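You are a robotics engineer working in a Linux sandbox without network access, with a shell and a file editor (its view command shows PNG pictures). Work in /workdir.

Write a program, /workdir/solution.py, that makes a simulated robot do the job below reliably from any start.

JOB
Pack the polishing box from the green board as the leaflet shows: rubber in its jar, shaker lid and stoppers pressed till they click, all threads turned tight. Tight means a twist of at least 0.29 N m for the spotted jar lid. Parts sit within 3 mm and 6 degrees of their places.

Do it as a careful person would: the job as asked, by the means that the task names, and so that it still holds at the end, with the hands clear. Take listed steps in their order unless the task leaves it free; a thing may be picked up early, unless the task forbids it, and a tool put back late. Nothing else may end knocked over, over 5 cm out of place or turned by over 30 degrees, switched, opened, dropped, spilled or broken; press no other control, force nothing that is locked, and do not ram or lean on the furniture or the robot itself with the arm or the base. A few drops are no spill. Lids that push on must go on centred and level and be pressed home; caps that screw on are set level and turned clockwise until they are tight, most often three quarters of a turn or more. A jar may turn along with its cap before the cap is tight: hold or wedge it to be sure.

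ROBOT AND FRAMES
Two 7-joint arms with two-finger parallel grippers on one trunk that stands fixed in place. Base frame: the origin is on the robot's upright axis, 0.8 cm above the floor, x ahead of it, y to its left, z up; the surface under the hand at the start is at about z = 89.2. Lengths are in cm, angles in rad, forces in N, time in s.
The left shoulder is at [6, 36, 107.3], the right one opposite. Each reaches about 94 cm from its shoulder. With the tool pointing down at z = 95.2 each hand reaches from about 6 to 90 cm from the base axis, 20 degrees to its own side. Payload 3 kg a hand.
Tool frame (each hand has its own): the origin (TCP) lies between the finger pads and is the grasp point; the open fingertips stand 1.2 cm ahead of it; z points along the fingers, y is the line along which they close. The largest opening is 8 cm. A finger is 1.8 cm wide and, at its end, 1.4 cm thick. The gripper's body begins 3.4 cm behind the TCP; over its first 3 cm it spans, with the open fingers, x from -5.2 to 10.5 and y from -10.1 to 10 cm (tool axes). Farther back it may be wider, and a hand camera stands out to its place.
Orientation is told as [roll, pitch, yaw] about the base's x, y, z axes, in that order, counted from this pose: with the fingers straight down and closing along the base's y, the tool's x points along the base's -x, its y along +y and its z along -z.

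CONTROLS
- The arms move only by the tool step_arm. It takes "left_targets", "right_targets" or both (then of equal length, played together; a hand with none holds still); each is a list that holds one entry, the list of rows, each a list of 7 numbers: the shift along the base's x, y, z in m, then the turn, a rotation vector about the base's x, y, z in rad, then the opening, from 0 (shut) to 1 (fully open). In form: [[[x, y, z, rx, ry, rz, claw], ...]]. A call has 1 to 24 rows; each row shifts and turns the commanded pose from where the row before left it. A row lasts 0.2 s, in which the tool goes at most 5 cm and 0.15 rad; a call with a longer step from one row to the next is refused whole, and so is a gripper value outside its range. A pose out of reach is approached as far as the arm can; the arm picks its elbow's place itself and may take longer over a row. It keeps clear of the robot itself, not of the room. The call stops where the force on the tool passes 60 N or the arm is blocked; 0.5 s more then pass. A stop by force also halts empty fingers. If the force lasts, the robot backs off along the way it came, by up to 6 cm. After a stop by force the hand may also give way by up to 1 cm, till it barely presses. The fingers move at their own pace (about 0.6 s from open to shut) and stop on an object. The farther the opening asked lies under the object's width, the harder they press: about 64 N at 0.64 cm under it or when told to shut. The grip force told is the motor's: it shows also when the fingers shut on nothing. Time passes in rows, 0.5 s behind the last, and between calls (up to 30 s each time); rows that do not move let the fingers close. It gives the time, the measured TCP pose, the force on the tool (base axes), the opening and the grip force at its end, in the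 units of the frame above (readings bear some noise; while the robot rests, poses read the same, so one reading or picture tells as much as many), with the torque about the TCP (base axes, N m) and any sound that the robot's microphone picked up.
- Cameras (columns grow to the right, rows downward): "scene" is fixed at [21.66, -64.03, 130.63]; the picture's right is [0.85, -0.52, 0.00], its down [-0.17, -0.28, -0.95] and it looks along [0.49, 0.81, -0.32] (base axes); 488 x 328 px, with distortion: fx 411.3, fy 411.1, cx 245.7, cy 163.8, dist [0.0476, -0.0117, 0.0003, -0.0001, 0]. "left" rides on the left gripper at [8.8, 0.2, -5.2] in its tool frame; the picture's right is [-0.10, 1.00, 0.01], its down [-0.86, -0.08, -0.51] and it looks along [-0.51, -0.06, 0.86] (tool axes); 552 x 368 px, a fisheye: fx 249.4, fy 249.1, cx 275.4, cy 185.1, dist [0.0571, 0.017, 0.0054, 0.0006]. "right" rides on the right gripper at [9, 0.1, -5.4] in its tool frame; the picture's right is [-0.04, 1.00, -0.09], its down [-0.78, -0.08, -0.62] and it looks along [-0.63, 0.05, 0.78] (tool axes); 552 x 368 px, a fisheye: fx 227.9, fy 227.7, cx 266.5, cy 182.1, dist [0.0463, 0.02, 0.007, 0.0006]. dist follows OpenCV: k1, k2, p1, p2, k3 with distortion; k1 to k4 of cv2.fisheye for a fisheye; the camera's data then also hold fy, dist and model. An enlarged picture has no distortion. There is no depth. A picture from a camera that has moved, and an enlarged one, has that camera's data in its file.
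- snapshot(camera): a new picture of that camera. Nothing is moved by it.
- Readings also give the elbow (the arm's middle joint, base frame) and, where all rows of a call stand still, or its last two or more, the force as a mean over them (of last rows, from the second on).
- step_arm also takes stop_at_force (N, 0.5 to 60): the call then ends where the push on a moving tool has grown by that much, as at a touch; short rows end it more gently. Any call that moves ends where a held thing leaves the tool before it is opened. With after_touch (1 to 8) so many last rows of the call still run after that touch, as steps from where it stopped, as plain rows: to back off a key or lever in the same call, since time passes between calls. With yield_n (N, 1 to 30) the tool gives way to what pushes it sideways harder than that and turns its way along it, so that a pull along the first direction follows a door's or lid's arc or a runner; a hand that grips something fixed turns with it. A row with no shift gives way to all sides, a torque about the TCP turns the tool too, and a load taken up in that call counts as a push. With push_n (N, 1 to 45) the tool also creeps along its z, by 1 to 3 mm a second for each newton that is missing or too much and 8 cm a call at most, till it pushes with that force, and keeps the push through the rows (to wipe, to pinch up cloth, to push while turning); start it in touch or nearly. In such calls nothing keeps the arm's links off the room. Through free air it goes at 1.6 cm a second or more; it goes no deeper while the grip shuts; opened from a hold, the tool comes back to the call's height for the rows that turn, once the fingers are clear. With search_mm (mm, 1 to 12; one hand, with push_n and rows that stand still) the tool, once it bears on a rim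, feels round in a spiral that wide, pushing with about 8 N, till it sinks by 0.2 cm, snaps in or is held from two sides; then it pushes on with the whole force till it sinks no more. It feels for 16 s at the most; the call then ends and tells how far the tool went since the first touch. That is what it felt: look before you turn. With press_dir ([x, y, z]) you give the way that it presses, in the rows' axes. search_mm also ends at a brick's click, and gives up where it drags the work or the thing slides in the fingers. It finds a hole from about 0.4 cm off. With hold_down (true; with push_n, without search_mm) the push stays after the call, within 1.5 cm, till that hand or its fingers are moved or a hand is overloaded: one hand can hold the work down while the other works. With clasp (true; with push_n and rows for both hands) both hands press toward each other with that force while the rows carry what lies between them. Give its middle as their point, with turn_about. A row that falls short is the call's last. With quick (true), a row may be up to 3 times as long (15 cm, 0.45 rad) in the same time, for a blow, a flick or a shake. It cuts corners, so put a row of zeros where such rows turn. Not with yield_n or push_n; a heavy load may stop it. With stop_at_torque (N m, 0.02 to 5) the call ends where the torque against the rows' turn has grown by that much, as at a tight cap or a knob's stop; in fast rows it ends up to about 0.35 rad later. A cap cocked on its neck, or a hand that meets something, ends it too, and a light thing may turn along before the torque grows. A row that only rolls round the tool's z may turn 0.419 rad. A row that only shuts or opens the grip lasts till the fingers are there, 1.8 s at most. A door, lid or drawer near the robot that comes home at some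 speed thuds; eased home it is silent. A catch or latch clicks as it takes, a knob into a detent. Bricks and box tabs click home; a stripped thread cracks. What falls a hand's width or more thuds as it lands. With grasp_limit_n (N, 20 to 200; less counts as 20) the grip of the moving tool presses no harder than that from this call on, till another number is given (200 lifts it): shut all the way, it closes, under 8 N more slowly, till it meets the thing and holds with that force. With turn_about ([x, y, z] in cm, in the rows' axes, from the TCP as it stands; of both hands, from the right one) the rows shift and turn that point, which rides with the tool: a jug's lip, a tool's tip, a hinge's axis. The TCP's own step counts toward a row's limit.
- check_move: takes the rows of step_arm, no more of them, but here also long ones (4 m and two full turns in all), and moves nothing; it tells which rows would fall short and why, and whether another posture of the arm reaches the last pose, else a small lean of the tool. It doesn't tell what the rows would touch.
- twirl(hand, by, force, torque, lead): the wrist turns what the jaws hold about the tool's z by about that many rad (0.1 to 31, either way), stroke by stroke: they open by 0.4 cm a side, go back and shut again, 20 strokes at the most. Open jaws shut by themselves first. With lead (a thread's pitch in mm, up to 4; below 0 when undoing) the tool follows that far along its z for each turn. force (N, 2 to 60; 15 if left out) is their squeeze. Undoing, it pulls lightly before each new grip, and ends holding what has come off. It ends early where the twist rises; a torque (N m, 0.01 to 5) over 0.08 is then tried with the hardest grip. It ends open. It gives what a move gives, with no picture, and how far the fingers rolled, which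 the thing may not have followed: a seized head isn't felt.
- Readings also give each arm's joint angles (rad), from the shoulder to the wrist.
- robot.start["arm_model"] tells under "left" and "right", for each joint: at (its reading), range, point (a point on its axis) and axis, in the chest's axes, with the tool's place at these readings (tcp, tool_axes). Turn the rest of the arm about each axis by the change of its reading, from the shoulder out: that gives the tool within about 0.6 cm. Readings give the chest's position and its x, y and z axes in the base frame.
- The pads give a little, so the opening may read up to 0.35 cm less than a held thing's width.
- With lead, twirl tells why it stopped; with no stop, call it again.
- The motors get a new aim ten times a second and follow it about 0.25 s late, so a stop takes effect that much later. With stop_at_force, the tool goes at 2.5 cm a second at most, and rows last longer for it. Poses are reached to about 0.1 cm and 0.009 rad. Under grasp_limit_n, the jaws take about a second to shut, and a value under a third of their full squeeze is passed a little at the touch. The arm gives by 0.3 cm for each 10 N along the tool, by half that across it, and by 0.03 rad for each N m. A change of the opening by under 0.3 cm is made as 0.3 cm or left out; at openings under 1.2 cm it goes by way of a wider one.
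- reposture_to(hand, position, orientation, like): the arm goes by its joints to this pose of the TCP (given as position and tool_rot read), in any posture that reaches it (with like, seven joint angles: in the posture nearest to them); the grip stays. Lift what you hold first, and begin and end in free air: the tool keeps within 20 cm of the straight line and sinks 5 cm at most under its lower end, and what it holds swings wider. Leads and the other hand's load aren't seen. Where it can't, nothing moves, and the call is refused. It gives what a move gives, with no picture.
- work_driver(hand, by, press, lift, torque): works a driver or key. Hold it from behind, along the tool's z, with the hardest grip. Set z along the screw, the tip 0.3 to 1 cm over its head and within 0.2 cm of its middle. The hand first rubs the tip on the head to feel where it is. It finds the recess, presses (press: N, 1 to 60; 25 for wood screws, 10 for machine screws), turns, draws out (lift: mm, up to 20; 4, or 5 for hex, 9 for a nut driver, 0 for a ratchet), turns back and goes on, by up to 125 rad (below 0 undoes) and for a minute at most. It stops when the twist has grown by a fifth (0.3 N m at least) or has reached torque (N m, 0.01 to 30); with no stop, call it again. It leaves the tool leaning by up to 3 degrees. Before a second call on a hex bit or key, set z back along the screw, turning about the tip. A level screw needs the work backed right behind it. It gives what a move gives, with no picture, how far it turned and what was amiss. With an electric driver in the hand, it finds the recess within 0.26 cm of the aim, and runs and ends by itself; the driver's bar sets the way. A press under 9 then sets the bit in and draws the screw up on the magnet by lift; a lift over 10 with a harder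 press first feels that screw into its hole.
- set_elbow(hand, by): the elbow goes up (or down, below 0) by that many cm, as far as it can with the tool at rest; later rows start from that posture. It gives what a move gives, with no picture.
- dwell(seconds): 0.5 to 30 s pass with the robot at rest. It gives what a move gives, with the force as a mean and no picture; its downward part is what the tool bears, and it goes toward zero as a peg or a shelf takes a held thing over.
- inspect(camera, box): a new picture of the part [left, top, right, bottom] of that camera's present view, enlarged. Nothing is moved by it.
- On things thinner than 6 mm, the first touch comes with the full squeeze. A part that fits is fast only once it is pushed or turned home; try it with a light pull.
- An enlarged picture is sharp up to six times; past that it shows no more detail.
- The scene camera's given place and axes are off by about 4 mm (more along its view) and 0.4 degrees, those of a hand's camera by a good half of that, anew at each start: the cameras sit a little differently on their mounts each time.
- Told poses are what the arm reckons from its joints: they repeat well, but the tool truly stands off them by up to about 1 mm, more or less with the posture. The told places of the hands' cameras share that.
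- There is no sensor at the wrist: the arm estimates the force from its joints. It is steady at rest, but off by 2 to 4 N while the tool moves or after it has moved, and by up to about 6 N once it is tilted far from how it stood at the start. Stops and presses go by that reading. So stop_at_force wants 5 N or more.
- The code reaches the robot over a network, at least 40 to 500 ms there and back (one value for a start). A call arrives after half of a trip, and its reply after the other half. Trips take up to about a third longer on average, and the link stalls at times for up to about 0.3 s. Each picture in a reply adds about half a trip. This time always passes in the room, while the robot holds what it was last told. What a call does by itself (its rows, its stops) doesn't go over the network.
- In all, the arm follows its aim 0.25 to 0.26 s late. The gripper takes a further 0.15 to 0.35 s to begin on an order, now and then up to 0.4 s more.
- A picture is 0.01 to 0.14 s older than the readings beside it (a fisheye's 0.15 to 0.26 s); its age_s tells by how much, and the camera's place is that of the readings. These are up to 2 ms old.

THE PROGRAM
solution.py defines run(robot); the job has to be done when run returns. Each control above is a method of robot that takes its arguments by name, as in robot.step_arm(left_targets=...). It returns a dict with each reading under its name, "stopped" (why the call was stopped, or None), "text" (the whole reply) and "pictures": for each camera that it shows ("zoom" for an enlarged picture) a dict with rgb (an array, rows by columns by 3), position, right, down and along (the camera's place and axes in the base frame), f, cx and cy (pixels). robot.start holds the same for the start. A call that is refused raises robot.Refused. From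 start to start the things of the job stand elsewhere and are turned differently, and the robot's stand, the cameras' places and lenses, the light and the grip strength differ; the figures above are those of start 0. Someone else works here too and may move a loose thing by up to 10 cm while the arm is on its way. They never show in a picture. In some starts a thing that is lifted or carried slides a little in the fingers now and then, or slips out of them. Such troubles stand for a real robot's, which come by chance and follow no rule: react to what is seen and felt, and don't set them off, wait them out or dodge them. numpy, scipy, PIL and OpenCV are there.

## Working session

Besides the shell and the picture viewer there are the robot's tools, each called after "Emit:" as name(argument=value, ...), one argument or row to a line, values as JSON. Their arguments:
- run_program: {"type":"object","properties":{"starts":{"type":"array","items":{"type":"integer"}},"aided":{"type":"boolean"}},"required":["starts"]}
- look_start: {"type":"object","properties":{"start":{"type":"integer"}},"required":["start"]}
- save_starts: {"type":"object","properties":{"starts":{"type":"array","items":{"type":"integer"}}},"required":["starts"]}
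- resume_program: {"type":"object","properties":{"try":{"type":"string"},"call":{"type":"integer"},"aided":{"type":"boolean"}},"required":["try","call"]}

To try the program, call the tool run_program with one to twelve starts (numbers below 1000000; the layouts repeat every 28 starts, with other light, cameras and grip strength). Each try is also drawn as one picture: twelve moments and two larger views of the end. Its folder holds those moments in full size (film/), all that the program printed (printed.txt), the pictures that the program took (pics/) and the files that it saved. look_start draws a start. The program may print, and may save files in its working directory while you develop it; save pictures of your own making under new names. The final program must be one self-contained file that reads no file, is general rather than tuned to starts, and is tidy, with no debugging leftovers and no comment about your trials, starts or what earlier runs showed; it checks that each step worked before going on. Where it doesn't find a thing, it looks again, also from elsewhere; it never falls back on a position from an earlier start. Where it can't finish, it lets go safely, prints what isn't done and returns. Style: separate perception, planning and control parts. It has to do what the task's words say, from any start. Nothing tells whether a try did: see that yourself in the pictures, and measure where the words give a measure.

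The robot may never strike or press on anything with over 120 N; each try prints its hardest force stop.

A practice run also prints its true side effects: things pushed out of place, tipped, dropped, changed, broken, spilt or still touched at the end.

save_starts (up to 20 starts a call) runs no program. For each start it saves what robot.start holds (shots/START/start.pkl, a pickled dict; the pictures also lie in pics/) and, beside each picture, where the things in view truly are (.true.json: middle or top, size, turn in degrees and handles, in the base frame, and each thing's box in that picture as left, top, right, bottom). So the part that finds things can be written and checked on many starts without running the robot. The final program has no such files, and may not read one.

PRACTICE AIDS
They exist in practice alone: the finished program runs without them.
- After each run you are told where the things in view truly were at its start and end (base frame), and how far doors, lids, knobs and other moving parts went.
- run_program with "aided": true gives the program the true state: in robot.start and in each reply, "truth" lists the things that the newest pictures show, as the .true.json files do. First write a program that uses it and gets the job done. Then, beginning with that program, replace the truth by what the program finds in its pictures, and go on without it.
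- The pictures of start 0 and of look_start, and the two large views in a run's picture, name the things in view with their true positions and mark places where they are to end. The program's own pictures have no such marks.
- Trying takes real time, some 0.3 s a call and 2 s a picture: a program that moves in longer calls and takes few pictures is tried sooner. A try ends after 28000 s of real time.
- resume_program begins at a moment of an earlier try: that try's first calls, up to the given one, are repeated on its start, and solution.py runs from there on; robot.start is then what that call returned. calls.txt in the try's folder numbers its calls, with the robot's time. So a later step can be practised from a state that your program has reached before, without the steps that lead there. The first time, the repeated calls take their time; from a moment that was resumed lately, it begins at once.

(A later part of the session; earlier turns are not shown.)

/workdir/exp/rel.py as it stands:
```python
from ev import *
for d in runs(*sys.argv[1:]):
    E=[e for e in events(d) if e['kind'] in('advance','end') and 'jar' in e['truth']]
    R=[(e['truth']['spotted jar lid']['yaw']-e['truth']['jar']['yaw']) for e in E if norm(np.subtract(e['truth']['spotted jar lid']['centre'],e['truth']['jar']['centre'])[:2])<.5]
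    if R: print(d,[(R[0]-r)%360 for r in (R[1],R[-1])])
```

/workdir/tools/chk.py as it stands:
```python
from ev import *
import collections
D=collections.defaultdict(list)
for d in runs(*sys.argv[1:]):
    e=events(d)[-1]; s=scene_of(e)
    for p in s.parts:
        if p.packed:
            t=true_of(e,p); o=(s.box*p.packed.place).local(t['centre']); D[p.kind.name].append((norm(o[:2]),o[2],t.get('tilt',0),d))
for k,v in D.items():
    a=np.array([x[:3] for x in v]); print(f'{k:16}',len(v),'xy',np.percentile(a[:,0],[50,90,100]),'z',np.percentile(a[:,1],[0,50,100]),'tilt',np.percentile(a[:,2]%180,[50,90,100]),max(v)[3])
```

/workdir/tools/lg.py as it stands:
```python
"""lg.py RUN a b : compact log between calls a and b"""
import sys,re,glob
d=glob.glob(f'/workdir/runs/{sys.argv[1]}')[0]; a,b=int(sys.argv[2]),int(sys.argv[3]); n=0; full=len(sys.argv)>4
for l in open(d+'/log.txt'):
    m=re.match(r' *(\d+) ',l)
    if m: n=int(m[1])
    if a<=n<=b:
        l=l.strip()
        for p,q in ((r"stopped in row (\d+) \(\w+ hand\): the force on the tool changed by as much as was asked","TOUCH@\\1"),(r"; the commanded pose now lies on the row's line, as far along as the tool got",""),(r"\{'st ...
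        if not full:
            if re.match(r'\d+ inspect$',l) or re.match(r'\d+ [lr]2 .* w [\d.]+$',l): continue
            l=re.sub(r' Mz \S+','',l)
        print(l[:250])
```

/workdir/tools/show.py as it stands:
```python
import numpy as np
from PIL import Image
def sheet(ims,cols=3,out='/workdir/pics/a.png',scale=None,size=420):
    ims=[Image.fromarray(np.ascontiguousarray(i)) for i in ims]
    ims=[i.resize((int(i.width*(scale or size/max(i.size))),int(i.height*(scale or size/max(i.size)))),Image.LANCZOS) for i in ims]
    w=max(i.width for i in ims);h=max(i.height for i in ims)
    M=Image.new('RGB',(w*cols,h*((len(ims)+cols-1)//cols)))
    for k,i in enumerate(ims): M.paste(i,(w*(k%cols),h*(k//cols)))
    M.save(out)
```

Emit:
run_program(
  starts=[116,117,118,119,120,121,122,123,124,125,126,127],
  aided=true,
)

```text
start 116: the program ran to its end; ended at 1224 s after 693 calls; force stops 0; side effects: none; picture: runs/038_start116/film.png
truly, at the start (base frame, cm): stone polish bottle middle [81.9, -32.6, 95.6], turned 116.0 degrees; stone spirit bottle middle [96.9, -38.9, 91.4], turned 62.0 degrees; stone oil bottle middle [76.1, -29.0, 95.6], turned -77.0 degrees; small rubber jar middle [65.4, 24.7, 92.9], turned 169.0 degrees; small polishing rubber middle [80.5, 27.0, 91.1], turned -15.0 degrees; pumice shaker middle [62.2, 5.0, 92.9], turned -126.0 degrees; short polish brush middle [56.0, 15.8, 96.9], turned 59.0 degrees; shellac stick middle [70.9, -27.0, 91.3], turned 100.0 degrees; small cork block middle [76.7, -39.9, 92.5], turned -90.0 degrees; cork stopper middle [55.9, -27.7, 90.6], turned 21.0 degrees; cork stopper middle [66.1, -42.7, 90.5], turned -2.0 degrees; cork stopper middle [59.7, -32.3, 90.6], turned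 17.0 degrees; spotted jar lid middle [67.4, 13.9, 91.4], turned 148.0 degrees; shaker lid middle [77.2, 16.1, 91.2], turned -60.0 degrees; checked polishing rubber middle [70.9, 30.3, 91.7]; polish dish middle [64.7, 40.6, 91.2], turned -68.0 degrees
truly, at the end (base frame, cm): stone polish bottle middle [74.3, -1.2, 96.8], turned 107.0 degrees; stone spirit bottle middle [75.9, -8.2, 96.8], turned 108.0 degrees; stone oil bottle middle [77.1, -14.8, 96.8], turned 24.0 degrees; small rubber jar middle [66.4, -3.2, 96.3], turned 42.0 degrees; small polishing rubber middle [66.6, -3.2, 96.0], turned -43.0 degrees; pumice shaker middle [67.5, -10.2, 95.5], turned 105.0 degrees; short polish brush middle [78.2, -18.7, 98.1], turned -10.0 degrees; shellac stick middle [74.0, -19.5, 95.3], turned 101.0 degrees; small cork block middle [68.7, -17.6, 95.3], turned -79.0 degrees; cork stopper middle [77.1, -14.8, 101.8], turned 45.0 degrees; cork stopper middle [74.3, -1.2, 101.8], turned 122.0 degrees; cork stopper middle [75.9, -8.2, 101.8], turned 129.0 degrees; spotted jar lid middle [66.4, -3.2, 99.3], turned -169.0 degrees; shaker lid middle [67.5, -10.2, 97.5], turned -78.0 degrees; lid middle [75.5, 51.7, 103.6], turned -65.0 degrees; polish dish middle [64.7, 40.6, 91.2], turned -68.0 degrees
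The box is packed.

start 117: the program ran to its end; ended at 1232 s after 586 calls; force stops 0; side effects: none; picture: runs/038_start117/film.png
truly, at the start (base frame, cm): stone polish bottle middle [63.6, -30.0, 95.7], turned -67.0 degrees; stone spirit bottle middle [62.3, -36.2, 95.7], turned 169.0 degrees; stone oil bottle middle [56.6, -30.1, 95.7], turned 167.0 degrees; small rubber jar middle [59.6, 18.5, 94.2], turned 153.0 degrees; small polishing rubber middle [65.4, 10.4, 93.6], turned 124.0 degrees; pumice shaker middle [50.9, 10.2, 93.0], turned -78.0 degrees; short polish brush middle [53.8, 17.2, 97.1], turned -72.0 degrees; shellac stick middle [49.6, -26.2, 91.5], turned 137.0 degrees; small cork block middle [53.2, -37.8, 93.0], turned 167.0 degrees; cork stopper middle [45.7, -23.0, 92.3], turned 178.0 degrees; cork stopper middle [40.3, -33.6, 91.9], turned 130.0 degrees; cork stopper middle [40.4, -23.0, 90.7], turned 163.0 degrees; spotted jar lid middle [78.1, 16.1, 90.9], turned -168.0 degrees; shaker lid middle [72.1, 10.1, 91.4], turned -148.0 degrees; fitted polishing box middle [57.4, -9.5, 93.3], turned -101.0 degrees; baize work board middle [57.6, -9.6, 91.5], turned -101.0 degrees
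truly, at the end (base frame, cm): stone polish bottle middle [63.2, -2.8, 96.9], turned -38.0 degrees; stone spirit bottle middle [61.8, -10.0, 96.9], turned -174.0 degrees; stone oil bottle middle [60.5, -16.5, 96.9], turned -174.0 degrees; small rubber jar middle [55.0, -1.7, 96.4], turned 111.0 degrees; small polishing rubber middle [54.9, -1.7, 96.2], turned 89.0 degrees; pumice shaker middle [53.3, -8.4, 95.6], turned -79.0 degrees; short polish brush middle [60.1, -20.5, 98.2], turned -102.0 degrees; shellac stick middle [55.8, -19.7, 95.4], turned 169.0 degrees; small cork block middle [51.8, -15.7, 95.4], turned -101.0 degrees; cork stopper middle [61.8, -10.0, 101.9], turned -163.0 degrees; cork stopper middle [63.2, -2.8, 101.9], turned 168.0 degrees; cork stopper middle [60.5, -16.5, 101.9], turned -169.0 degrees; spotted jar lid middle [55.0, -1.7, 99.5], turned 101.0 degrees; shaker lid middle [53.3, -8.4, 97.6], turned -169.0 degrees; polish dish middle [63.6, 40.5, 91.2], turned -35.0 degrees
The box is packed.

start 118: the program ran to its end; ended at 960 s after 530 calls; force stops 0; side effects: none; picture: runs/038_start118/film.png
truly, at the start (base frame, cm): stone polish bottle middle [81.8, -8.7, 96.5], turned 169.0 degrees; stone spirit bottle middle [75.7, -16.7, 96.5], turned -85.0 degrees; stone oil bottle middle [75.1, -10.2, 96.5], turned -111.0 degrees; small rubber jar middle [88.5, 23.1, 95.0], turned -93.0 degrees; small polishing rubber middle [76.2, 25.3, 94.3], turned -169.0 degrees; pumice shaker middle [70.5, 30.8, 93.8], turned -128.0 degrees; short polish brush middle [71.6, 36.0, 97.9], turned 3.0 degrees; shellac stick middle [66.7, -7.4, 92.2], turned 143.0 degrees; small cork block middle [70.6, -18.9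, 93.8], turned 150.0 degrees; cork stopper middle [56.0, -13.7, 91.5], turned 111.0 degrees; cork stopper middle [59.2, 4.1, 91.5], turned -172.0 degrees; cork stopper middle [60.4, -18.9, 91.5], turned -121.0 degrees; spotted jar lid middle [83.1, 34.3, 92.3], turned -145.0 degrees; shaker lid middle [83.7, 46.9, 90.9], turned -127.0 degrees; fitted polishing box middle [75.1, 9.3, 94.1], turned -102.0 degrees
truly, at the end (base frame, cm): stone polish bottle middle [81.0, 16.0, 97.7], turned 107.0 degrees; stone spirit bottle middle [79.4, 8.9, 97.7], turned -166.0 degrees; stone oil bottle middle [78.1, 2.3, 97.7], turned 17.0 degrees; small rubber jar middle [72.8, 17.1, 97.2], turned -61.0 degrees; small polishing rubber middle [72.5, 17.1, 96.9], turned 129.0 degrees; pumice shaker middle [71.0, 10.4, 96.4], turned -159.0 degrees; short polish brush middle [77.8, -1.7, 99.0], turned -107.0 degrees; shellac stick middle [73.4, -0.8, 96.2], turned -12.0 degrees; small cork block middle [69.4, 3.1, 96.2], turned -102.0 degrees; cork stopper middle [81.0, 16.0, 102.7], turned -82.0 degrees; cork stopper middle [79.4, 8.9, 102.7], turned 176.0 degrees; cork stopper middle [78.1, 2.3, 102.7], turned -53.0 degrees; spotted jar lid middle [72.8, 17.1, 100.2], turned 173.0 degrees; shaker lid middle [71.0, 10.4, 98.4], turned 81.0 degrees
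The box is packed.

start 119: the program ran to its end; ended at 1065 s after 517 calls; force stops 0; side effects: none; picture: runs/038_start119/film.png
truly, at the start (base frame, cm): stone polish bottle middle [55.3, -16.9, 95.7], turned 70.0 degrees; stone spirit bottle middle [63.6, -18.0, 95.7], turned -29.0 degrees; stone oil bottle middle [62.0, -8.2, 95.7], turned 2.0 degrees; small rubber jar middle [59.0, 41.9, 93.0], turned 73.0 degrees; small polishing rubber middle [63.7, 26.0, 93.5], turned 67.0 degrees; pumice shaker middle [76.4, 38.4, 91.8], turned 24.0 degrees; short polish brush middle [57.3, 34.9, 97.1], turned -86.0 degrees; shellac stick middle [54.9, -6.8, 91.4], turned 69.0 degrees; small cork block middle [44.9, -3.8, 92.6], turned 4.0 degrees; cork stopper middle [39.7, -16.6, 90.7], turned 80.0 degrees; cork stopper middle [46.4, 1.8, 90.7], turned 110.0 degrees; cork stopper middle [39.6, -8.3, 90.5], turned -84.0 degrees; spotted jar lid middle [68.7, 39.8, 90.3], turned 121.0 degrees; shaker lid middle [57.6, 27.7, 91.3], turned 13.0 degrees; fitted polishing box middle [61.7, 8.2, 93.3], turned -100.0 degrees; baize work board middle [61.9, 8.2, 91.5], turned -100.0 degrees
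truly, at the end (base frame, cm): stone polish bottle middle [67.4, 15.2, 96.9], turned 98.0 degrees; stone spirit bottle middle [66.2, 7.9, 96.9], turned 101.0 degrees; stone oil bottle middle [65.1, 1.4, 96.9], turned 3.0 degrees; small rubber jar middle [59.2, 16.0, 96.4], turned -29.0 degrees; small polishing rubber middle [59.3, 16.3, 96.1], turned 33.0 degrees; pumice shaker middle [57.5, 9.2, 95.6], turned 5.0 degrees; short polish brush middle [64.7, -2.7, 98.2], turned -166.0 degrees; shellac stick middle [60.4, -1.9, 95.4], turned 170.0 degrees; small cork block middle [56.2, 1.9, 95.4], turned 80.0 degrees; cork stopper middle [65.1, 1.4, 101.9], turned 124.0 degrees; cork stopper middle [67.4, 15.2, 101.9], turned -10.0 degrees; cork stopper middle [66.2, 7.9, 101.9], turned 169.0 degrees; spotted jar lid middle [59.2, 16.0, 99.4], turned -111.0 degrees; shaker lid middle [57.6, 9.2, 97.7], turned -57.0 degrees
The box is packed.

start 120: the program ran to its end; ended at 938 s after 533 calls; force stops 0; side effects: none; picture: runs/038_start120/film.png
truly, at the start (base frame, cm): stone polish bottle middle [67.2, -15.0, 95.9], turned 127.0 degrees; stone spirit bottle middle [66.6, -25.9, 95.9], turned 118.0 degrees; stone oil bottle middle [47.5, -18.6, 95.9], turned -129.0 degrees; small rubber jar middle [71.9, 26.8, 94.4], turned -76.0 degrees; small polishing rubber middle [88.7, 29.9, 92.5], turned -57.0 degrees; pumice shaker middle [64.3, 21.9, 93.2], turned -23.0 degrees; short polish brush middle [65.1, 32.5, 97.3], turned -55.0 degrees; shellac stick middle [55.7, -12.8, 91.7], turned 114.0 degrees; small cork block middle [57.1, -21.0, 93.2], turned 98.0 degrees; cork stopper middle [60.3, -15.5, 92.1], turned 180.0 degrees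; cork stopper middle [40.6, -18.3, 90.9], turned 162.0 degrees; cork stopper middle [45.0, -7.5, 90.9], turned -35.0 degrees; spotted jar lid middle [73.3, 35.5, 91.2], turned -43.0 degrees; shaker lid middle [80.1, 26.1, 91.6], turned -36.0 degrees; fitted polishing box middle [64.6, 5.5, 93.5], turned -110.0 degrees; baize work board middle [64.8, 5.4, 91.7], turned -110.0 degrees
truly, at the end (base frame, cm): stone polish bottle middle [71.6, 11.2, 97.1], turned 51.0 degrees; stone spirit bottle middle [69.0, 4.4, 97.1], turned -112.0 degrees; stone oil bottle middle [66.6, -1.9, 97.1], turned -110.0 degrees; small rubber jar middle [63.6, 13.6, 96.6], turned -179.0 degrees; small polishing rubber middle [63.4, 13.6, 96.3], turned 99.0 degrees; pumice shaker middle [60.8, 7.2, 95.8], turned -163.0 degrees; short polish brush middle [65.7, -5.7, 98.4], turned -165.0 degrees; shellac stick middle [61.5, -4.2, 95.6], turned 160.0 degrees; small cork block middle [58.0, 0.3, 95.6], turned 70.0 degrees; cork stopper middle [66.6, -1.9, 102.1], turned -141.0 degrees; cork stopper middle [71.6, 11.2, 102.1], turned -138.0 degrees; cork stopper middle [69.0, 4.4, 102.1], turned 94.0 degrees; spotted jar lid middle [63.6, 13.6, 99.7], turned 59.0 degrees; shaker lid middle [60.8, 7.2, 97.8], turned -104.0 degrees
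The box is packed.

start 121: the program ran to its end; ended at 1127 s after 660 calls; force stops 0; side effects: none; picture: runs/038_start121/film.png
truly, at the start (base frame, cm): stone polish bottle middle [59.2, -39.1, 97.1], turned 117.0 degrees; stone spirit bottle middle [53.8, -48.7, 97.1], turned 54.0 degrees; stone oil bottle middle [50.5, -37.7, 97.1], turned 102.0 degrees; small rubber jar middle [73.2, -6.2, 95.6], turned 44.0 degrees; small polishing rubber middle [69.1, 4.3, 94.9], turned -60.0 degrees; pumice shaker middle [59.3, 0.4, 94.4], turned -100.0 degrees; short polish brush middle [62.4, 6.2, 98.5], turned -94.0 degrees; shellac stick middle [45.4, -33.5, 92.8], turned 129.0 degrees; small cork block middle [43.2, -47.7, 94.0], turned 28.0 degrees; cork stopper middle [36.5, -23.8, 92.1], turned 136.0 degrees; cork stopper middle [31.7, -29.3, 92.1], turned 121.0 degrees; cork stopper middle [32.7, -39.5, 93.3], turned -95.0 degrees; spotted jar lid middle [77.1, 2.6, 92.7], turned 45.0 degrees; shaker lid middle [88.4, -0.7, 91.5], turned 11.0 degrees; fitted polishing box middle [57.4, -20.3, 94.7], turned -120.0 degrees; leaflet middle [79.3, -33.9, 104.2], turned -118.0 degrees
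truly, at the end (base frame, cm): stone polish bottle middle [65.1, -15.7, 98.3], turned 147.0 degrees; stone spirit bottle middle [61.5, -22.2, 98.3], turned 86.0 degrees; stone oil bottle middle [58.2, -27.9, 98.3], turned 112.0 degrees; small rubber jar middle [57.7, -12.2, 97.8], turned 9.0 degrees; small polishing rubber middle [57.6, -12.5, 97.6], turned -137.0 degrees; pumice shaker middle [53.9, -18.0, 97.0], turned -110.0 degrees; short polish brush middle [56.6, -31.6, 99.6], turned -122.0 degrees; shellac stick middle [52.8, -29.4, 96.8], turned 150.0 degrees; small cork block middle [50.0, -24.4, 96.8], turned 60.0 degrees; cork stopper middle [58.2, -27.9, 103.3], turned -10.0 degrees; cork stopper middle [61.5, -22.2, 103.3], turned -114.0 degrees; cork stopper middle [65.1, -15.7, 103.3], turned -45.0 degrees; spotted jar lid middle [57.7, -12.2, 100.8], turned 118.0 degrees; shaker lid middle [53.9, -18.0, 99.0], turned 83.0 degrees
The box is packed.

start 122: the program ran to its end; ended at 1052 s after 600 calls; force stops 0; side effects: none; picture: runs/038_start122/film.png
truly, at the start (base frame, cm): stone polish bottle middle [73.9, 4.2, 95.8], turned 6.0 degrees; stone spirit bottle middle [55.1, 11.3, 95.8], turned -161.0 degrees; stone oil bottle middle [69.0, -2.0, 95.8], turned 105.0 degrees; small rubber jar middle [77.4, 40.0, 94.3], turned 122.0 degrees; small polishing rubber middle [70.3, 38.3, 93.7], turned -109.0 degrees; pumice shaker middle [89.2, 46.6, 91.9], turned -68.0 degrees; short polish brush middle [62.3, 46.1, 97.1], turned -102.0 degrees; shellac stick middle [63.3, 3.3, 91.6], turned 57.0 degrees; small cork block middle [71.5, -11.5, 91.0], turned -14.0 degrees; cork stopper middle [54.6, 3.1, 92.0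], turned -164.0 degrees; cork stopper middle [75.5, -2.4, 92.0], turned -171.0 degrees; cork stopper middle [58.4, -4.3, 92.0], turned -177.0 degrees; spotted jar lid middle [72.5, 53.9, 90.4], turned 95.0 degrees; shaker lid middle [82.8, 50.7, 91.1], turned 156.0 degrees; fitted polishing box middle [69.1, 22.3, 93.4], turned -97.0 degrees
truly, at the end (base frame, cm): stone polish bottle middle [74.4, 29.4, 97.0], turned 30.0 degrees; stone spirit bottle middle [73.4, 22.3, 97.0], turned -157.0 degrees; stone oil bottle middle [72.7, 15.7, 97.0], turned 142.0 degrees; small rubber jar middle [66.1, 29.9, 96.5], turned 90.0 degrees; small polishing rubber middle [66.3, 29.7, 96.3], turned -128.0 degrees; pumice shaker middle [64.8, 23.1, 95.7], turned -26.0 degrees; short polish brush middle [72.5, 11.6, 98.3], turned 172.0 degrees; shellac stick middle [68.2, 12.1, 95.5], turned 83.0 degrees; small cork block middle [63.8, 15.6, 95.5], turned -97.0 degrees; cork stopper middle [73.4, 22.3, 102.0], turned 150.0 degrees; cork stopper middle [74.4, 29.4, 102.0], turned 102.0 degrees; cork stopper middle [72.7, 15.7, 102.0], turned 72.0 degrees; spotted jar lid middle [66.1, 29.9, 99.6], turned -177.0 degrees; shaker lid middle [64.8, 23.1, 97.7], turned -128.0 degrees
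The box is packed.

start 123: the program ran to its end; ended at 987 s after 549 calls; force stops 0; side effects: none; picture: runs/038_start123/film.png
truly, at the start (base frame, cm): stone polish bottle middle [65.7, -13.9, 95.3], turned 13.0 degrees; stone spirit bottle middle [63.6, -22.1, 95.3], turned 136.0 degrees; stone oil bottle middle [59.5, -10.0, 95.3], turned -89.0 degrees; small rubber jar middle [73.6, 19.5, 93.8], turned -64.0 degrees; small polishing rubber middle [65.0, 40.2, 92.0], turned 96.0 degrees; pumice shaker middle [77.6, 31.0, 92.6], turned -85.0 degrees; short polish brush middle [58.5, 32.1, 96.7], turned 52.0 degrees; shellac stick middle [55.6, -11.6, 91.1], turned 144.0 degrees; small cork block middle [56.1, -18.4, 92.6], turned -160.0 degrees; cork stopper middle [43.5, -19.1, 91.5], turned 120.0 degrees; cork stopper middle [43.0, -5.5, 90.3], turned -118.0 degrees; cork stopper middle [48.2, -19.1, 91.5], turned 19.0 degrees; spotted jar lid middle [58.4, 26.7, 91.1], turned -172.0 degrees; shaker lid middle [83.6, 36.7, 89.8], turned -27.0 degrees; fitted polishing box middle [61.3, 5.3, 92.9], turned -103.0 degrees; baize work board middle [61.5, 5.2, 91.1], turned -103.0 degrees
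truly, at the end (base frame, cm): stone polish bottle middle [67.5, 11.8, 96.5], turned -69.0 degrees; stone spirit bottle middle [65.8, 4.7, 96.5], turned 153.0 degrees; stone oil bottle middle [64.3, -1.7, 96.5], turned -72.0 degrees; small rubber jar middle [59.3, 13.1, 96.0], turned -127.0 degrees; small polishing rubber middle [59.2, 13.3, 95.8], turned 68.0 degrees; pumice shaker middle [57.4, 6.5, 95.2], turned -88.0 degrees; short polish brush middle [63.6, -5.7, 97.8], turned -28.0 degrees; shellac stick middle [59.4, -4.7, 95.0], turned 168.0 degrees; small cork block middle [55.5, -0.8, 95.0], turned -103.0 degrees; cork stopper middle [65.8, 4.7, 101.5], turned 146.0 degrees; cork stopper middle [64.3, -1.7, 101.5], turned -70.0 degrees; cork stopper middle [67.5, 11.8, 101.5], turned 45.0 degrees; spotted jar lid middle [59.3, 13.1, 99.1], turned -107.0 degrees; shaker lid middle [57.4, 6.5, 97.2], turned -51.0 degrees
The box is packed.

start 124: the program ran to its end; ended at 1176 s after 638 calls; force stops 0; side effects: none; picture: runs/038_start124/film.png
truly, at the start (base frame, cm): stone polish bottle middle [32.9, -28.6, 92.2], turned -118.0 degrees; stone spirit bottle middle [55.0, -51.2, 91.9], turned 154.0 degrees; stone oil bottle middle [36.1, -22.1, 91.6], turned 65.0 degrees; small rubber jar middle [77.2, -1.4, 94.5], turned 168.0 degrees; small polishing rubber middle [71.1, 0.2, 93.9], turned -49.0 degrees; pumice shaker middle [73.8, 19.4, 91.6], turned 156.0 degrees; short polish brush middle [64.7, 11.3, 97.3], turned -36.0 degrees; shellac stick middle [53.4, -29.4, 91.8], turned -95.0 degrees; small cork block middle [50.2, -38.5, 93.3], turned -62.0 degrees; cork stopper middle [44.7, -17.5, 91.0], turned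 75.0 degrees; cork stopper middle [48.1, -29.9, 92.2], turned 86.0 degrees; cork stopper middle [65.1, -33.0, 92.2], turned -70.0 degrees; spotted jar lid middle [82.2, 4.4, 91.8], turned -60.0 degrees; shaker lid middle [91.6, 6.8, 90.5], turned 84.0 degrees; fitted polishing box middle [63.2, -13.5, 93.6], turned -117.0 degrees; leaflet middle [86.1, -24.9, 103.2], turned -117.0 degrees
truly, at the end (base frame, cm): stone polish bottle middle [70.5, -8.5, 97.2], turned 65.0 degrees; stone spirit bottle middle [67.3, -15.0, 97.2], turned 83.0 degrees; stone oil bottle middle [64.3, -21.0, 97.2], turned 77.0 degrees; small rubber jar middle [63.0, -5.4, 96.7], turned -128.0 degrees; small polishing rubber middle [63.0, -5.6, 96.5], turned -143.0 degrees; pumice shaker middle [59.5, -11.4, 95.9], turned 42.0 degrees; short polish brush middle [62.9, -24.7, 98.5], turned -22.0 degrees; shellac stick middle [58.9, -22.8, 95.7], turned 155.0 degrees; small cork block middle [56.0, -17.9, 95.7], turned -116.0 degrees; cork stopper middle [64.3, -21.0, 102.2], turned 157.0 degrees; cork stopper middle [70.5, -8.5, 102.2], turned 170.0 degrees; cork stopper middle [67.3, -15.0, 102.2], turned -16.0 degrees; spotted jar lid middle [63.0, -5.4, 99.8], turned -164.0 degrees; shaker lid middle [59.5, -11.4, 97.9], turned 157.0 degrees
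The box is packed.

start 125: the program ran to its end; ended at 1056 s after 559 calls; force stops 0; side effects: none; picture: runs/038_start125/film.png
truly, at the start (base frame, cm): stone polish bottle middle [66.4, -28.5, 95.4], turned -16.0 degrees; stone spirit bottle middle [65.1, -44.3, 91.3], turned 166.0 degrees; stone oil bottle middle [64.1, -21.4, 95.4], turned -61.0 degrees; small rubber jar middle [79.6, 8.3, 93.9], turned 23.0 degrees; small polishing rubber middle [83.8, 24.1, 92.0], turned 96.0 degrees; pumice shaker middle [75.0, 22.0, 92.7], turned 16.0 degrees; short polish brush middle [69.8, 22.1, 96.8], turned -84.0 degrees; shellac stick middle [56.5, -19.3, 91.1], turned 128.0 degrees; small cork block middle [58.7, -28.8, 92.7], turned -37.0 degrees; cork stopper middle [43.0, -26.8, 90.4], turned -83.0 degrees; cork stopper middle [45.4, -17.7, 90.4], turned 116.0 degrees; cork stopper middle [49.9, -13.8, 91.6], turned -6.0 degrees; spotted jar lid middle [73.8, 29.6, 90.0], turned -66.0 degrees; shaker lid middle [93.7, 11.9, 89.8], turned -104.0 degrees; fitted polishing box middle [67.3, -4.7, 93.0], turned -115.0 degrees; baize work board middle [67.4, -4.8, 91.2], turned -115.0 degrees
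truly, at the end (base frame, cm): stone polish bottle middle [74.6, 0.5, 96.6], turned -101.0 degrees; stone spirit bottle middle [71.6, -6.1, 96.6], turned -20.0 degrees; stone oil bottle middle [68.8, -12.2, 96.6], turned -59.0 degrees; small rubber jar middle [66.8, 3.5, 96.1], turned -110.0 degrees; small polishing rubber middle [66.9, 3.4, 95.8], turned -60.0 degrees; pumice shaker middle [63.5, -2.8, 95.3], turned 2.0 degrees; short polish brush middle [67.4, -16.0, 97.9], turned 156.0 degrees; shellac stick middle [63.3, -14.2, 95.1], turned -25.0 degrees; small cork block middle [60.3, -9.5, 95.1], turned -115.0 degrees; cork stopper middle [71.6, -6.1, 101.6], turned -68.0 degrees; cork stopper middle [68.8, -12.2, 101.6], turned 161.0 degrees; cork stopper middle [74.6, 0.5, 101.6], turned -151.0 degrees; spotted jar lid middle [66.8, 3.5, 99.1], turned -9.0 degrees; shaker lid middle [63.5, -2.8, 97.3], turned -18.0 degrees
The box is packed.

start 126: the program ran to its end; ended at 1187 s after 600 calls; force stops 0; side effects: none; picture: runs/038_start126/film.png
truly, at the start (base frame, cm): stone polish bottle middle [77.3, -11.8, 96.3], turned -41.0 degrees; stone spirit bottle middle [69.4, -28.1, 92.1], turned 165.0 degrees; stone oil bottle middle [59.5, 6.1, 96.3], turned -82.0 degrees; small rubber jar middle [86.4, 26.5, 94.8], turned -120.0 degrees; small polishing rubber middle [86.2, 36.8, 94.1], turned 38.0 degrees; pumice shaker middle [68.7, 30.7, 93.6], turned -61.0 degrees; short polish brush middle [72.6, 37.8, 97.7], turned -118.0 degrees; shellac stick middle [67.3, -3.5, 92.0], turned 50.0 degrees; small cork block middle [61.0, -16.9, 93.3], turned 72.0 degrees; cork stopper middle [49.4, -9.4, 91.3], turned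 -136.0 degrees; cork stopper middle [58.1, -2.2, 92.5], turned 88.0 degrees; cork stopper middle [54.3, -16.0, 91.2], turned 166.0 degrees; spotted jar lid middle [75.4, 45.2, 90.9], turned -64.0 degrees; shaker lid middle [83.3, 45.5, 90.7], turned 90.0 degrees; fitted polishing box middle [73.9, 10.8, 93.9], turned -106.0 degrees; baize work board middle [74.1, 10.8, 92.1], turned -106.0 degrees
truly, at the end (base frame, cm): stone polish bottle middle [80.3, 17.1, 97.5], turned -88.0 degrees; stone spirit bottle middle [78.3, 10.0, 97.5], turned -23.0 degrees; stone oil bottle middle [76.5, 3.6, 97.5], turned 32.0 degrees; small rubber jar middle [72.2, 18.8, 97.0], turned 90.0 degrees; small polishing rubber middle [72.4, 18.8, 96.7], turned -137.0 degrees; pumice shaker middle [70.0, 12.3, 96.2], turned -87.0 degrees; short polish brush middle [75.6, -0.2, 98.8], turned -85.0 degrees; shellac stick middle [71.5, 0.9, 96.0], turned 74.0 degrees; small cork block middle [67.6, 5.1, 96.0], turned 74.0 degrees; cork stopper middle [76.5, 3.6, 102.5], turned -46.0 degrees; cork stopper middle [80.3, 17.1, 102.5], turned 92.0 degrees; cork stopper middle [78.3, 10.0, 102.5], turned 121.0 degrees; spotted jar lid middle [72.2, 18.8, 100.0], turned -44.0 degrees; shaker lid middle [70.0, 12.3, 98.3], turned 4.0 degrees
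The box is packed.

start 127: the program ran to its end; ended at 1192 s after 640 calls; force stops 0; side effects: none; picture: runs/038_start127/film.png
truly, at the start (base frame, cm): stone polish bottle middle [75.5, -6.1, 95.9], turned 136.0 degrees; stone spirit bottle middle [74.6, -13.3, 95.9], turned 16.0 degrees; stone oil bottle middle [70.1, -3.3, 95.9], turned -142.0 degrees; small rubber jar middle [90.2, 33.9, 94.4], turned 12.0 degrees; small polishing rubber middle [77.6, 42.5, 93.7], turned -58.0 degrees; pumice shaker middle [71.2, 32.7, 93.2], turned -123.0 degrees; short polish brush middle [72.7, 41.0, 97.3], turned -58.0 degrees; shellac stick middle [66.1, -4.8, 91.6], turned 134.0 degrees; small cork block middle [66.8, -18.2, 91.1], turned 14.0 degrees; cork stopper middle [57.0, -12.5, 90.9], turned 78.0 degrees; cork stopper middle [58.8, 6.4, 92.1], turned 67.0 degrees; cork stopper middle [54.5, -1.0, 90.9], turned -177.0 degrees; spotted jar lid middle [82.5, 35.1, 91.7], turned -86.0 degrees; shaker lid middle [98.7, 38.6, 90.3], turned -6.0 degrees; fitted polishing box middle [74.1, 14.1, 93.5], turned -106.0 degrees; baize work board middle [74.3, 14.0, 91.7], turned -106.0 degrees
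truly, at the end (base frame, cm): stone polish bottle middle [80.5, 20.3, 97.1], turned 177.0 degrees; stone spirit bottle middle [78.5, 13.5, 97.1], turned 136.0 degrees; stone oil bottle middle [76.6, 6.9, 97.1], turned -110.0 degrees; small rubber jar middle [72.3, 22.1, 96.6], turned 53.0 degrees; small polishing rubber middle [72.6, 22.1, 96.3], turned -144.0 degrees; pumice shaker middle [70.1, 15.5, 95.8], turned -169.0 degrees; short polish brush middle [76.0, 3.0, 98.4], turned 98.0 degrees; shellac stick middle [71.7, 4.2, 95.6], turned -16.0 degrees; small cork block middle [67.9, 8.5, 95.6], turned -106.0 degrees; cork stopper middle [78.5, 13.5, 102.1], turned 32.0 degrees; cork stopper middle [80.5, 20.3, 102.1], turned 67.0 degrees; cork stopper middle [76.6, 6.9, 102.1], turned 47.0 degrees; spotted jar lid middle [72.3, 22.1, 99.6], turned -144.0 degrees; shaker lid middle [70.1, 15.5, 97.8], turned 44.0 degrees
The box is packed.
```

```bash
cd /workdir && ./py tools/sm.py 038; ./py tools/chk.py 038; ./py exp/rel.py 038; grep -l leant runs/038*/log.txt
```

```text
== 038_start116
 doubt rubber;. | 85 rubber l[10,0,45,-45] rest !rubber has shifted. | 91 rubber l[10,8,45,-45] rest | . | 148 lid l[7,8] g40 0.0 0.56 | . | . | 325 oil r[8,8] rest | 356 stick r[0,0,38,-52] rest | . | . | . | . | 461 spirit r[31,30,45,-45] rest | . | 508 stopper r[-23,68]s | 540 stopper r[45,-23,38,-53] rest | . | 598 stopper l[45,-23,23,-68] rest | . | 659 brush r[-8,-8] !The box is packed. | END 693 1224.2 cpu 140.9113783
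== 038_start117
 doubt shaker; doubt stopper;. | . | 114 lid l[-6,-15] g57 1.08 | . | . | 253 stick l[7,8,45,-45] rest | 283 oil r[7,8] rest | 320 stick l[0,0,45,-45] rest | . | . | . | . | . | . | 487 stopper l[0,0]s | . | 552 brush r[0,0] !The box is packed. | END 586 1232.0 cpu 125.4555121
== 038_start118
. | . | 98 lid l[0,0] g39 0.5 | . | . | 239 stick l[-2,0,45,-45] rest | . | 293 oil r[0,0] rest | 325 block l[23,22]? | . | . | . | . | . | . | 498 brush l[23,22] !The box is packed. | END 530 959.6 cpu 104.28965995
== 038_start119
. | . | 93 lid l[8,8] g67 0.96 | . | . | 227 stick r[0,0,45,-45] rest | . | . | . | . | . | . | . | 427 stopper l[45,-23,23,-68] rest | . | 484 brush l[7,8] !The box is packed. | END 517 1064.7 cpu 100.4332263
== 038_start120
. | . | 92 lid l[-7,8] g38 0.28 0.68 | . | . | 279 stick l[0,0,45,-45] rest | . | . | . | . | . | . | . | . | 501 brush l[8,8] !The box is packed. | END 533 937.7 cpu 99.479972842
== 038_start121
. | . | 96 lid l[8,23] g45 0.65 | . | 207 lid l[35,38] LEANT LEANT LEANT | 233 spirit r[8,8] rest | 268 oil r[8,8] rest | 298 stick r[7,8,45,-45] rest | 326 stick r[45,-45]s | . | . | . | . | . | 469 stopper l[-30,38,-23,68] rest | 524 stopper r[45,-45]? | 564 stopper l[45,-23,23,-68] rest | . | 631 brush r[0,0] !The box is packed. | END 660 1127.2 cpu 149.8611314
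== 038_start122
 doubt polish bottle; doubt shaker lid;. | . | 115 lid l[0,0] g40 0.93 | . | . | 258 polish l[0,0] rest | 284 oil l[0,0] rest | 312 stick l[0,0,-23,68] rest | . | 364 block r[-22,68,0,0] rest | . | . | . | . | . | 502 stopper l[0,0]? | . | 567 brush l[8,8] !The box is packed. | END 600 1052.2 cpu 146.6126677
== 038_start123
 doubt oil bottle; doubt stopper;. | . | 110 lid l[7,8] g38 0.69 | . | . | 245 block l[15,15] rest | 275 spirit r[7,8] rest | . | 331 block l[0,0]? | . | . | . | . | . | . | 504 brush l[8,8]? !The box is packed. | END 549 986.5 cpu 126.81027367
== 038_start124
 doubt shaker;. | . | 107 lid l[-15,-15] g50 0.65 | 202 shaker l[7,8,45,-45] rest | 235 shaker r[7,8,45,-45] rest | . | . | 317 stick r[-8,-8,45,-45] rest | 349 stick r[45,-45]s | . | . | 425 spirit r[0,0,45,-45] rest | . | 479 oil l[7,8,45,-45] rest | . | . | . | . | 609 brush r[-8,-8] !The box is packed. | END 638 1176.3 cpu 143.9251955
== 038_start125
 doubt shellac stick; doubt shaker;. | . | 112 lid l[-8,-8] g65 0.76 | . | 217 lid l[38,38]s | 250 stick l[0,0,45,-45] rest | . | 304 oil r[7,8] rest | . | . | . | 393 spirit r[0,0,45,-45] rest | . | . | . | . | 524 brush l[23,23] !The box is packed. | END 559 1056.1 cpu 121.7487753
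== 038_start126
 doubt brush;. | . | 105 lid l[7,8] g38 0.68 | . | . | 230 stick r[0,0,45,-45] rest | . | 290 block r[-12,8] SLIP !right arm stopped on its way. | 315 block l[12,-8]? | . | . | 383 spirit r[7,8,53,-38] rest | . | . | 464 stopper l[38,-53]s | 497 stopper l[45,-23,23,-68] rest | . | 558 brush l[-7,-8]? !The box is packed. | END 600 1187.0 cpu 160.3622809
== 038_start127
 doubt spirit bottle; doubt polish bottle; doubt shaker;. | . | 122 lid l[0,0] g42 0.72 | . | 232 brush l[-45,45] rest | 259 lid l[43,32] rest | . | 309 spirit r[0,0] rest | 340 polish r[8,8] rest | . | 389 block r[-22,68,0,0] rest | . | . | . | 483 oil l[-7,-8] SLIP !left arm stopped on its way. | . | . | . | . | 610 brush l[-27,60] !The box is packed. | END 640 1191.9 cpu 186.6385040
spirit bottle    12 xy [0.12 0.18 0.19] z [-0.1  -0.03  0.04] tilt [0. 0. 0.] 038_start118
oil bottle       12 xy [0.09 0.13 0.16] z [-0.1  -0.03  0.04] tilt [0. 0. 0.] 038_start125
polish bottle    12 xy [0.09 0.15 0.2 ] z [-0.1  -0.03  0.04] tilt [0. 0. 0.] 038_start123
spotted jar lid  12 xy [0.12 0.14 0.16] z [-0.45 -0.38 -0.25] tilt [0. 0. 0.] 038_start122
cork block       12 xy [0.12 0.17 0.2 ] z [-0.1  -0.03  0.04] tilt [0. 0. 0.] 038_start122
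shellac stick    12 xy [0.07 0.12 0.17] z [-0.1  -0.03  0.04] tilt [0. 0. 0.] 038_start121
shaker           12 xy [0.1  0.15 0.17] z [-0.1  -0.03  0.04] tilt [0. 0. 0.] 038_start122
jar              12 xy [0.12 0.14 0.16] z [-0.1  -0.03  0.04] tilt [0. 0. 0.] 038_start122
shaker lid       12 xy [0.1  0.15 0.17] z [-0.3  -0.22 -0.12] tilt [0. 0. 0.] 038_start122
brush            12 xy [0.08 0.13 0.14] z [-0.15 -0.08 -0.01] tilt [0. 0. 2.] 038_start121
rubber           12 xy [0.2  0.33 0.41] z [0.   0.06 0.21] tilt [0. 0. 2.] 038_start118
stopper          36 xy [0.1  0.16 0.2 ] z [-0.3  -0.23 -0.16] tilt [0. 0. 0.] 038_start123
038_start116 [270.0, 270.0]
038_start117 [269.0, 269.0]
038_start118 [270.0, 270.0]
038_start119 [270.0, 270.0]
038_start120 [271.0, 271.0]
038_start121 [271.0, 271.0]
038_start122 [270.0, 270.0]
038_start123 [271.0, 271.0]
038_start124 [270.0, 269.0]
038_start125 [270.0, 270.0]
038_start126 [270.0, 270.0]
038_start127 [270.0, 270.0]
runs/038_start121/log.txt
```

```bash
cd /workdir && ./py tools/lg.py 038_start121 205 226 full | cut -c1-420; grep -c leant runs/03*/log.txt | grep -v ":0"
```

```text
205 l3 [53.96,-18.01,100.5] [0,0.25,-1.39] F [1,-1,-1] Mz -0.35 w 5.03
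206 l4 [53.78,-17.81,107.75] [0,0.25,-1.39] F [3,0,0] Mz 0.03 w 5.03
< run shaker: [53.94,-17.9,96.96] tilt 0 err [0.04,0.1,-0.04] tt 0
207 inspect
< shows_down True [0.9,0.19]
< confirm shaker: [53.94,-17.9,96.96] tilt 0 err [0.04,0.1,-0.04] tt 0
> advance =========== [shaker] call 207 t 358 cpu 46
> advance =========== [shaker lid] call 207 t 358 cpu 46
> run shaker lid: [88.27,-0.57,91.49] tilt 0 err [-0.13,0.13,-0.01] tt 0 left leans [35,38] w 3.7 at [0.21,0,1.15] cost 5.1 to [53.94,-17.9,99.16] SEAT
209 l19 [87.81,0.21,108.21] [0,0.61,2.58] F [0,-2,-2] Mz 0.11 w 7.31   SW38 ez116 q[0.2,1.1,0.6,0.7,-0.5,0.9,-3.2]
210 inspect
211 l9 [88.45,-0.07,94.42] [0,0.61,2.58] F [0,0,-3] Mz -0.17 w 7.31   SW37 ez112 q[0.2,1.2,0.5,0.8,-0.5,0.6,-3.2]
212 inspect
213 l2 [88.46,-0.31,94.41] [0,0.61,2.58] F [1,1,-2] Mz -0.3 w 7.31   SW37 ez111 q[0.2,1.2,0.5,0.7,-0.5,0.7,-3.2]
214 l11 [88.45,-0.38,92.75] [0,0.61,2.58] F [2,0,-1] Mz -0.13 w 7.31 sf the left forearm leant on something,up to 5 N brush@[62.4,6.5,98.5] y-93 t4 SW38 ez110 q[0.2,1.3,0.5,0.7,-0.5,0.6,-3.2]
215 l3 [88.37,-0.4,92.79] [0.01,0.62,2.59] F [1,-1,-1] Mz -0.17 w 3.54 {grasp_limit_n: 45} the left forearm leant on something,up to 9 N shaker lid@[88.5,-0.5,91.6] y11 t0 SW37 ez110 q[0.2,1.2,0.5,0.8,-0.5,0.6,-3.2]
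< take shaker lid: [88.34,-0.69,91.49] tilt 0 err [-0.16,-0.19,-0.11] tt 0
216 l6 [88.38,-0.29,96.6] [0.01,0.61,2.59] F [1,0,-4] Mz -0.19 w 3.54  the left forearm leant on something,up to 8 N shaker lid@[88.5,-0.5,95.4] y11 t0 SW36 ez113 q[0.2,1.2,0.5,0.8,-0.5,0.7,-3.2]
217 l22 [53.98,-17.88,103.35] [0,0.61,-2.45] F [2,0,1] Mz 0.07 w 3.54   shaker lid@[54,-17.9,102.1] y83 t0
218 inspect
< regard shaker lid: [54.1,-17.79,102.11] tilt 0 err [0.1,0.11,0.01] tt 0 match 0.90
< sighted_place [0.02,-0.03,0]
219 l5 [53.8,-18.05,101.82] [0,0.61,-2.45] F [2,0,0] Mz 0.15 w 3.54   shaker lid@[53.8,-18,100.6] y83 t0
220 inspect
< regard shaker lid: [53.92,-17.96,100.58] tilt 0 err [0.12,0.04,-0.02] tt 0 match 0.84
< sighted_place [0.05,-0.04,0]
221 l2 [53.9,-18.03,101.84] [0.01,0.62,-2.44] F [1,-2,-1] Mz 0.13 w 3.54   shaker lid@[54,-18,100.6] y83 t0
> lower [53.87,-18.03,100.4]
222 l17 [53.86,-18.04,100.39] [0.01,0.62,-2.44] F [0,-2,0] Mz 0.18 w 3.54 sf TOUCH@12 shaker lid@[53.9,-18.1,99.1] y83 t0
< lower True left -0.01
223 l2 [53.86,-18.04,100.38] [0.01,0.62,-2.44] F [0,-2,-1] Mz 0.21 w 5.54
224 l3 [53.86,-18.03,102.42] [0.01,0.62,-2.44] F [0,0,-2] Mz -0.22 w 5.54
225 l3 [53.82,-18.05,107.95] [0.01,0.61,-2.44] F [1,0,-2] Mz -0.18 w 5.54
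< run shaker lid: [53.94,-17.9,99.16] tilt 0 err [0.04,0.2,0.06] tt 0
226 inspect
< shows_down True [1.08,0.87]
< confirm shaker lid: [53.94,-17.9,99.16] tilt 0 err [0.04,0.2,0.06] tt 0
> advance =========== [shaker lid] call 226 t 395 cpu 54
> press shaker lid: [53.94,-17.9,99.16] tilt 0 err [0.04,0.2,0.06] tt 0
runs/037_start113/log.txt:2
runs/038_start121/log.txt:3
```

```bash
cd /workdir && grep -n -B6 -A2 leant runs/037_start113/log.txt | cut -c1-380; cat tools/ev.py; grep -c leant runs/0[23]*/log.txt | grep -v ":0"
```

```text
810-   613 1322s r4 [68.23, -2.93, 103.67] [-0.01, -1.04, 2.18] F [-3.0, -3.0, 9.0] Mz -0.3 w 1.93 {'push_n': 12, 'search_mm': 3} the right tool went since the first touch: [-0.04, 0.29, -0.01] spirit bottle@[67.8, -2.2, 96.4] y20.0 t1 stopper1@[67.8, -2.3, 102.3] y-147.0 t10
811-  < lower False left 0.80
812-  614 1324s r5 [68.2, -2.87, 104.64] [0.0, -1.04, 2.19] F [-2.0, -1.0, 1.0] Mz -0.33 w 1.93   spirit bottle@[67.7, -2.3, 96.3] y20.0 t0 stopper1@[67.8, -2.2, 103.3] y-146.0 t10
813-   615 inspect
814-  < regard stopper: [67.65, -2.12, 103.4] tilt 11 err [-0.15, 0.08, 0.1] true tilt 10 match 1.05
815-  < sighted_place [0.06, -0.1, 0.0]
816:  616 1327s r3 [68.5, -3.41, 104.36] [0.0, -1.23, 2.19] F [-1.0, -1.0, 2.0] Mz -0.31 w 1.93  the right wrist leant on something, up to 6 N stopper1@[67.9, -2.6, 103.2] y-146.0 t1
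817-   617 inspect
818-  < regard stopper: [67.82, -2.49, 103.32] tilt 0 err [-0.08, 0.11, 0.12] true tilt 1 match 1.03
--
844-  634 1366s r2 [68.39, -3.41, 104.26] [0.0, -1.23, 2.2] F [-3.0, 0.0, 2.0] Mz -0.21 w 1.91  
845-   635 inspect
846-  < regard stopper: [67.7, -2.5, 103.24] tilt 0 err [-0.1, 0.0, 0.04] true tilt 1 match 1.01
847-  < sighted_place [-0.09, -0.11, 0.0]
848-  > lower [68.38, -3.39, 102.6]
849-   636 1370s r19 [68.41, -3.4, 103.42] [0.0, -1.23, 2.2] F [-3.0, 0.0, 2.0] Mz -0.22 w 1.91 {'stop_at_force': 6.0} stopped in row 8 (right hand): the force on the tool changed by as much as was asked; the commanded pose now lies on the row's line, as far along as the tool got stopper1@[67.8, -2.5, 102.3] y-144.0 t1
850:   637 1373s r4 [68.38, -3.37, 102.46] [-0.04, -1.25, 2.24] F [-2.0, 1.0, 4.0] Mz -0.26 w 1.89 {'push_n': 12, 'search_mm': 3} the right tool went since the first touch: [-0.04, 0.02, -0.97]|the right wrist leant on something, up to 4 N|heard: snap|stopped in row 4 (right hand): it sank and bears again, or is held from two sides; the commanded pose is now stopper1@[67.7, -2.
851-  < lower True left -0.14
852-  638 1375s r2 [68.37, -3.36, 102.46] [-0.04, -1.25, 2.24] F [-2.0, 1.0, 2.0] Mz -0.28 w 3.8  
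import sys,pickle,glob,json,os
sys.path.insert(0,'/workdir/tools')
from sol import *
from show import sheet
from PIL import Image
cv2.setNumThreads(1); np.set_printoptions(precision=2,suppress=True,linewidth=200)
P=lambda x:x and Pose(*x)
ALLSTEPS=STEPS
def step_of(s,p): return min((x for x in STEPS if x.kind is p.kind),key=lambda x:norm((s.box*x.place).p-p.pose.p))
def events(d):
    f=open(f'/workdir/runs/{d}/events.pkl','rb'); out=[]
    while True:
        try: e=pickle.load(f); e['run']=d; out.append(e)
        except EOFError: break
    V=[e for e in out if e['kind']=='view']; F=sorted(glob.glob(f'/workdir/runs/{d}/pics/*_zoom.png'),key=lambda f:int(os.path.basename(f).split('_')[0]))
    for e,f in zip(V[::-1],F[::-1]): e['file']=f[:-4]
    return out
def runs(*pats): return [os.path.basename(d) for p in pats for d in sorted(glob.glob(f'/workdir/runs/{p}*')) if os.path.exists(d+'/events.pkl')]
def scene_of(e):
    s=Scene(); s.board=P(e.get('board',e['box'])); s.box,s.leaflet=P(e['box']),P(e['leaflet'])
    for p,(a,b) in zip(s.parts,e['parts']): p.pose=P(a); p.packed=step_of(s,p) if b else None
    if 'clutter' in e: s.clutter=e['clutter'].astype(float)
    return s
def view_of(e):
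    b=e['file']; d=json.load(open(b+'.json')); d=d.get('camera',d) if 'position' not in d else d
    d['rgb']=np.array(Image.open(b+'.png').convert('RGB')); v=View(d,e['hand'],P(e['tool']),e['opening']); v.scale=e['scale']; v.pose=v.told*P(e['hands'][e['hand']][2]); return v
def true_of(e,part,near=None):
    T=[t for n,t in e['truth'].items() if n.rstrip('012')==part.kind.name]
    return min(T,key=lambda t:norm((near if near is not None else part.pose.p)-t['centre']))
def draw(v,*items,gamma=.8):
    im=np.ascontiguousarray((255*(v.rgb/255.)**gamma).astype(np.uint8))
    for pts,c in items:
        for q in v.project(pts): cv2.circle(im,(int(q[0]*16),int(q[1]*16)),18,c,-1,cv2.LINE_AA,4)
    return im
def arms_of(d):
    st=pickle.load(open(f'/workdir/runs/{d}/start.pkl','rb')); return {h:ArmModel(st['arm_model'][h],np.array(st['chest position'])) for h in HANDS}
runs/020_start23/log.txt:1
runs/025_start16/log.txt:2
runs/037_start113/log.txt:2
runs/038_start121/log.txt:3
```

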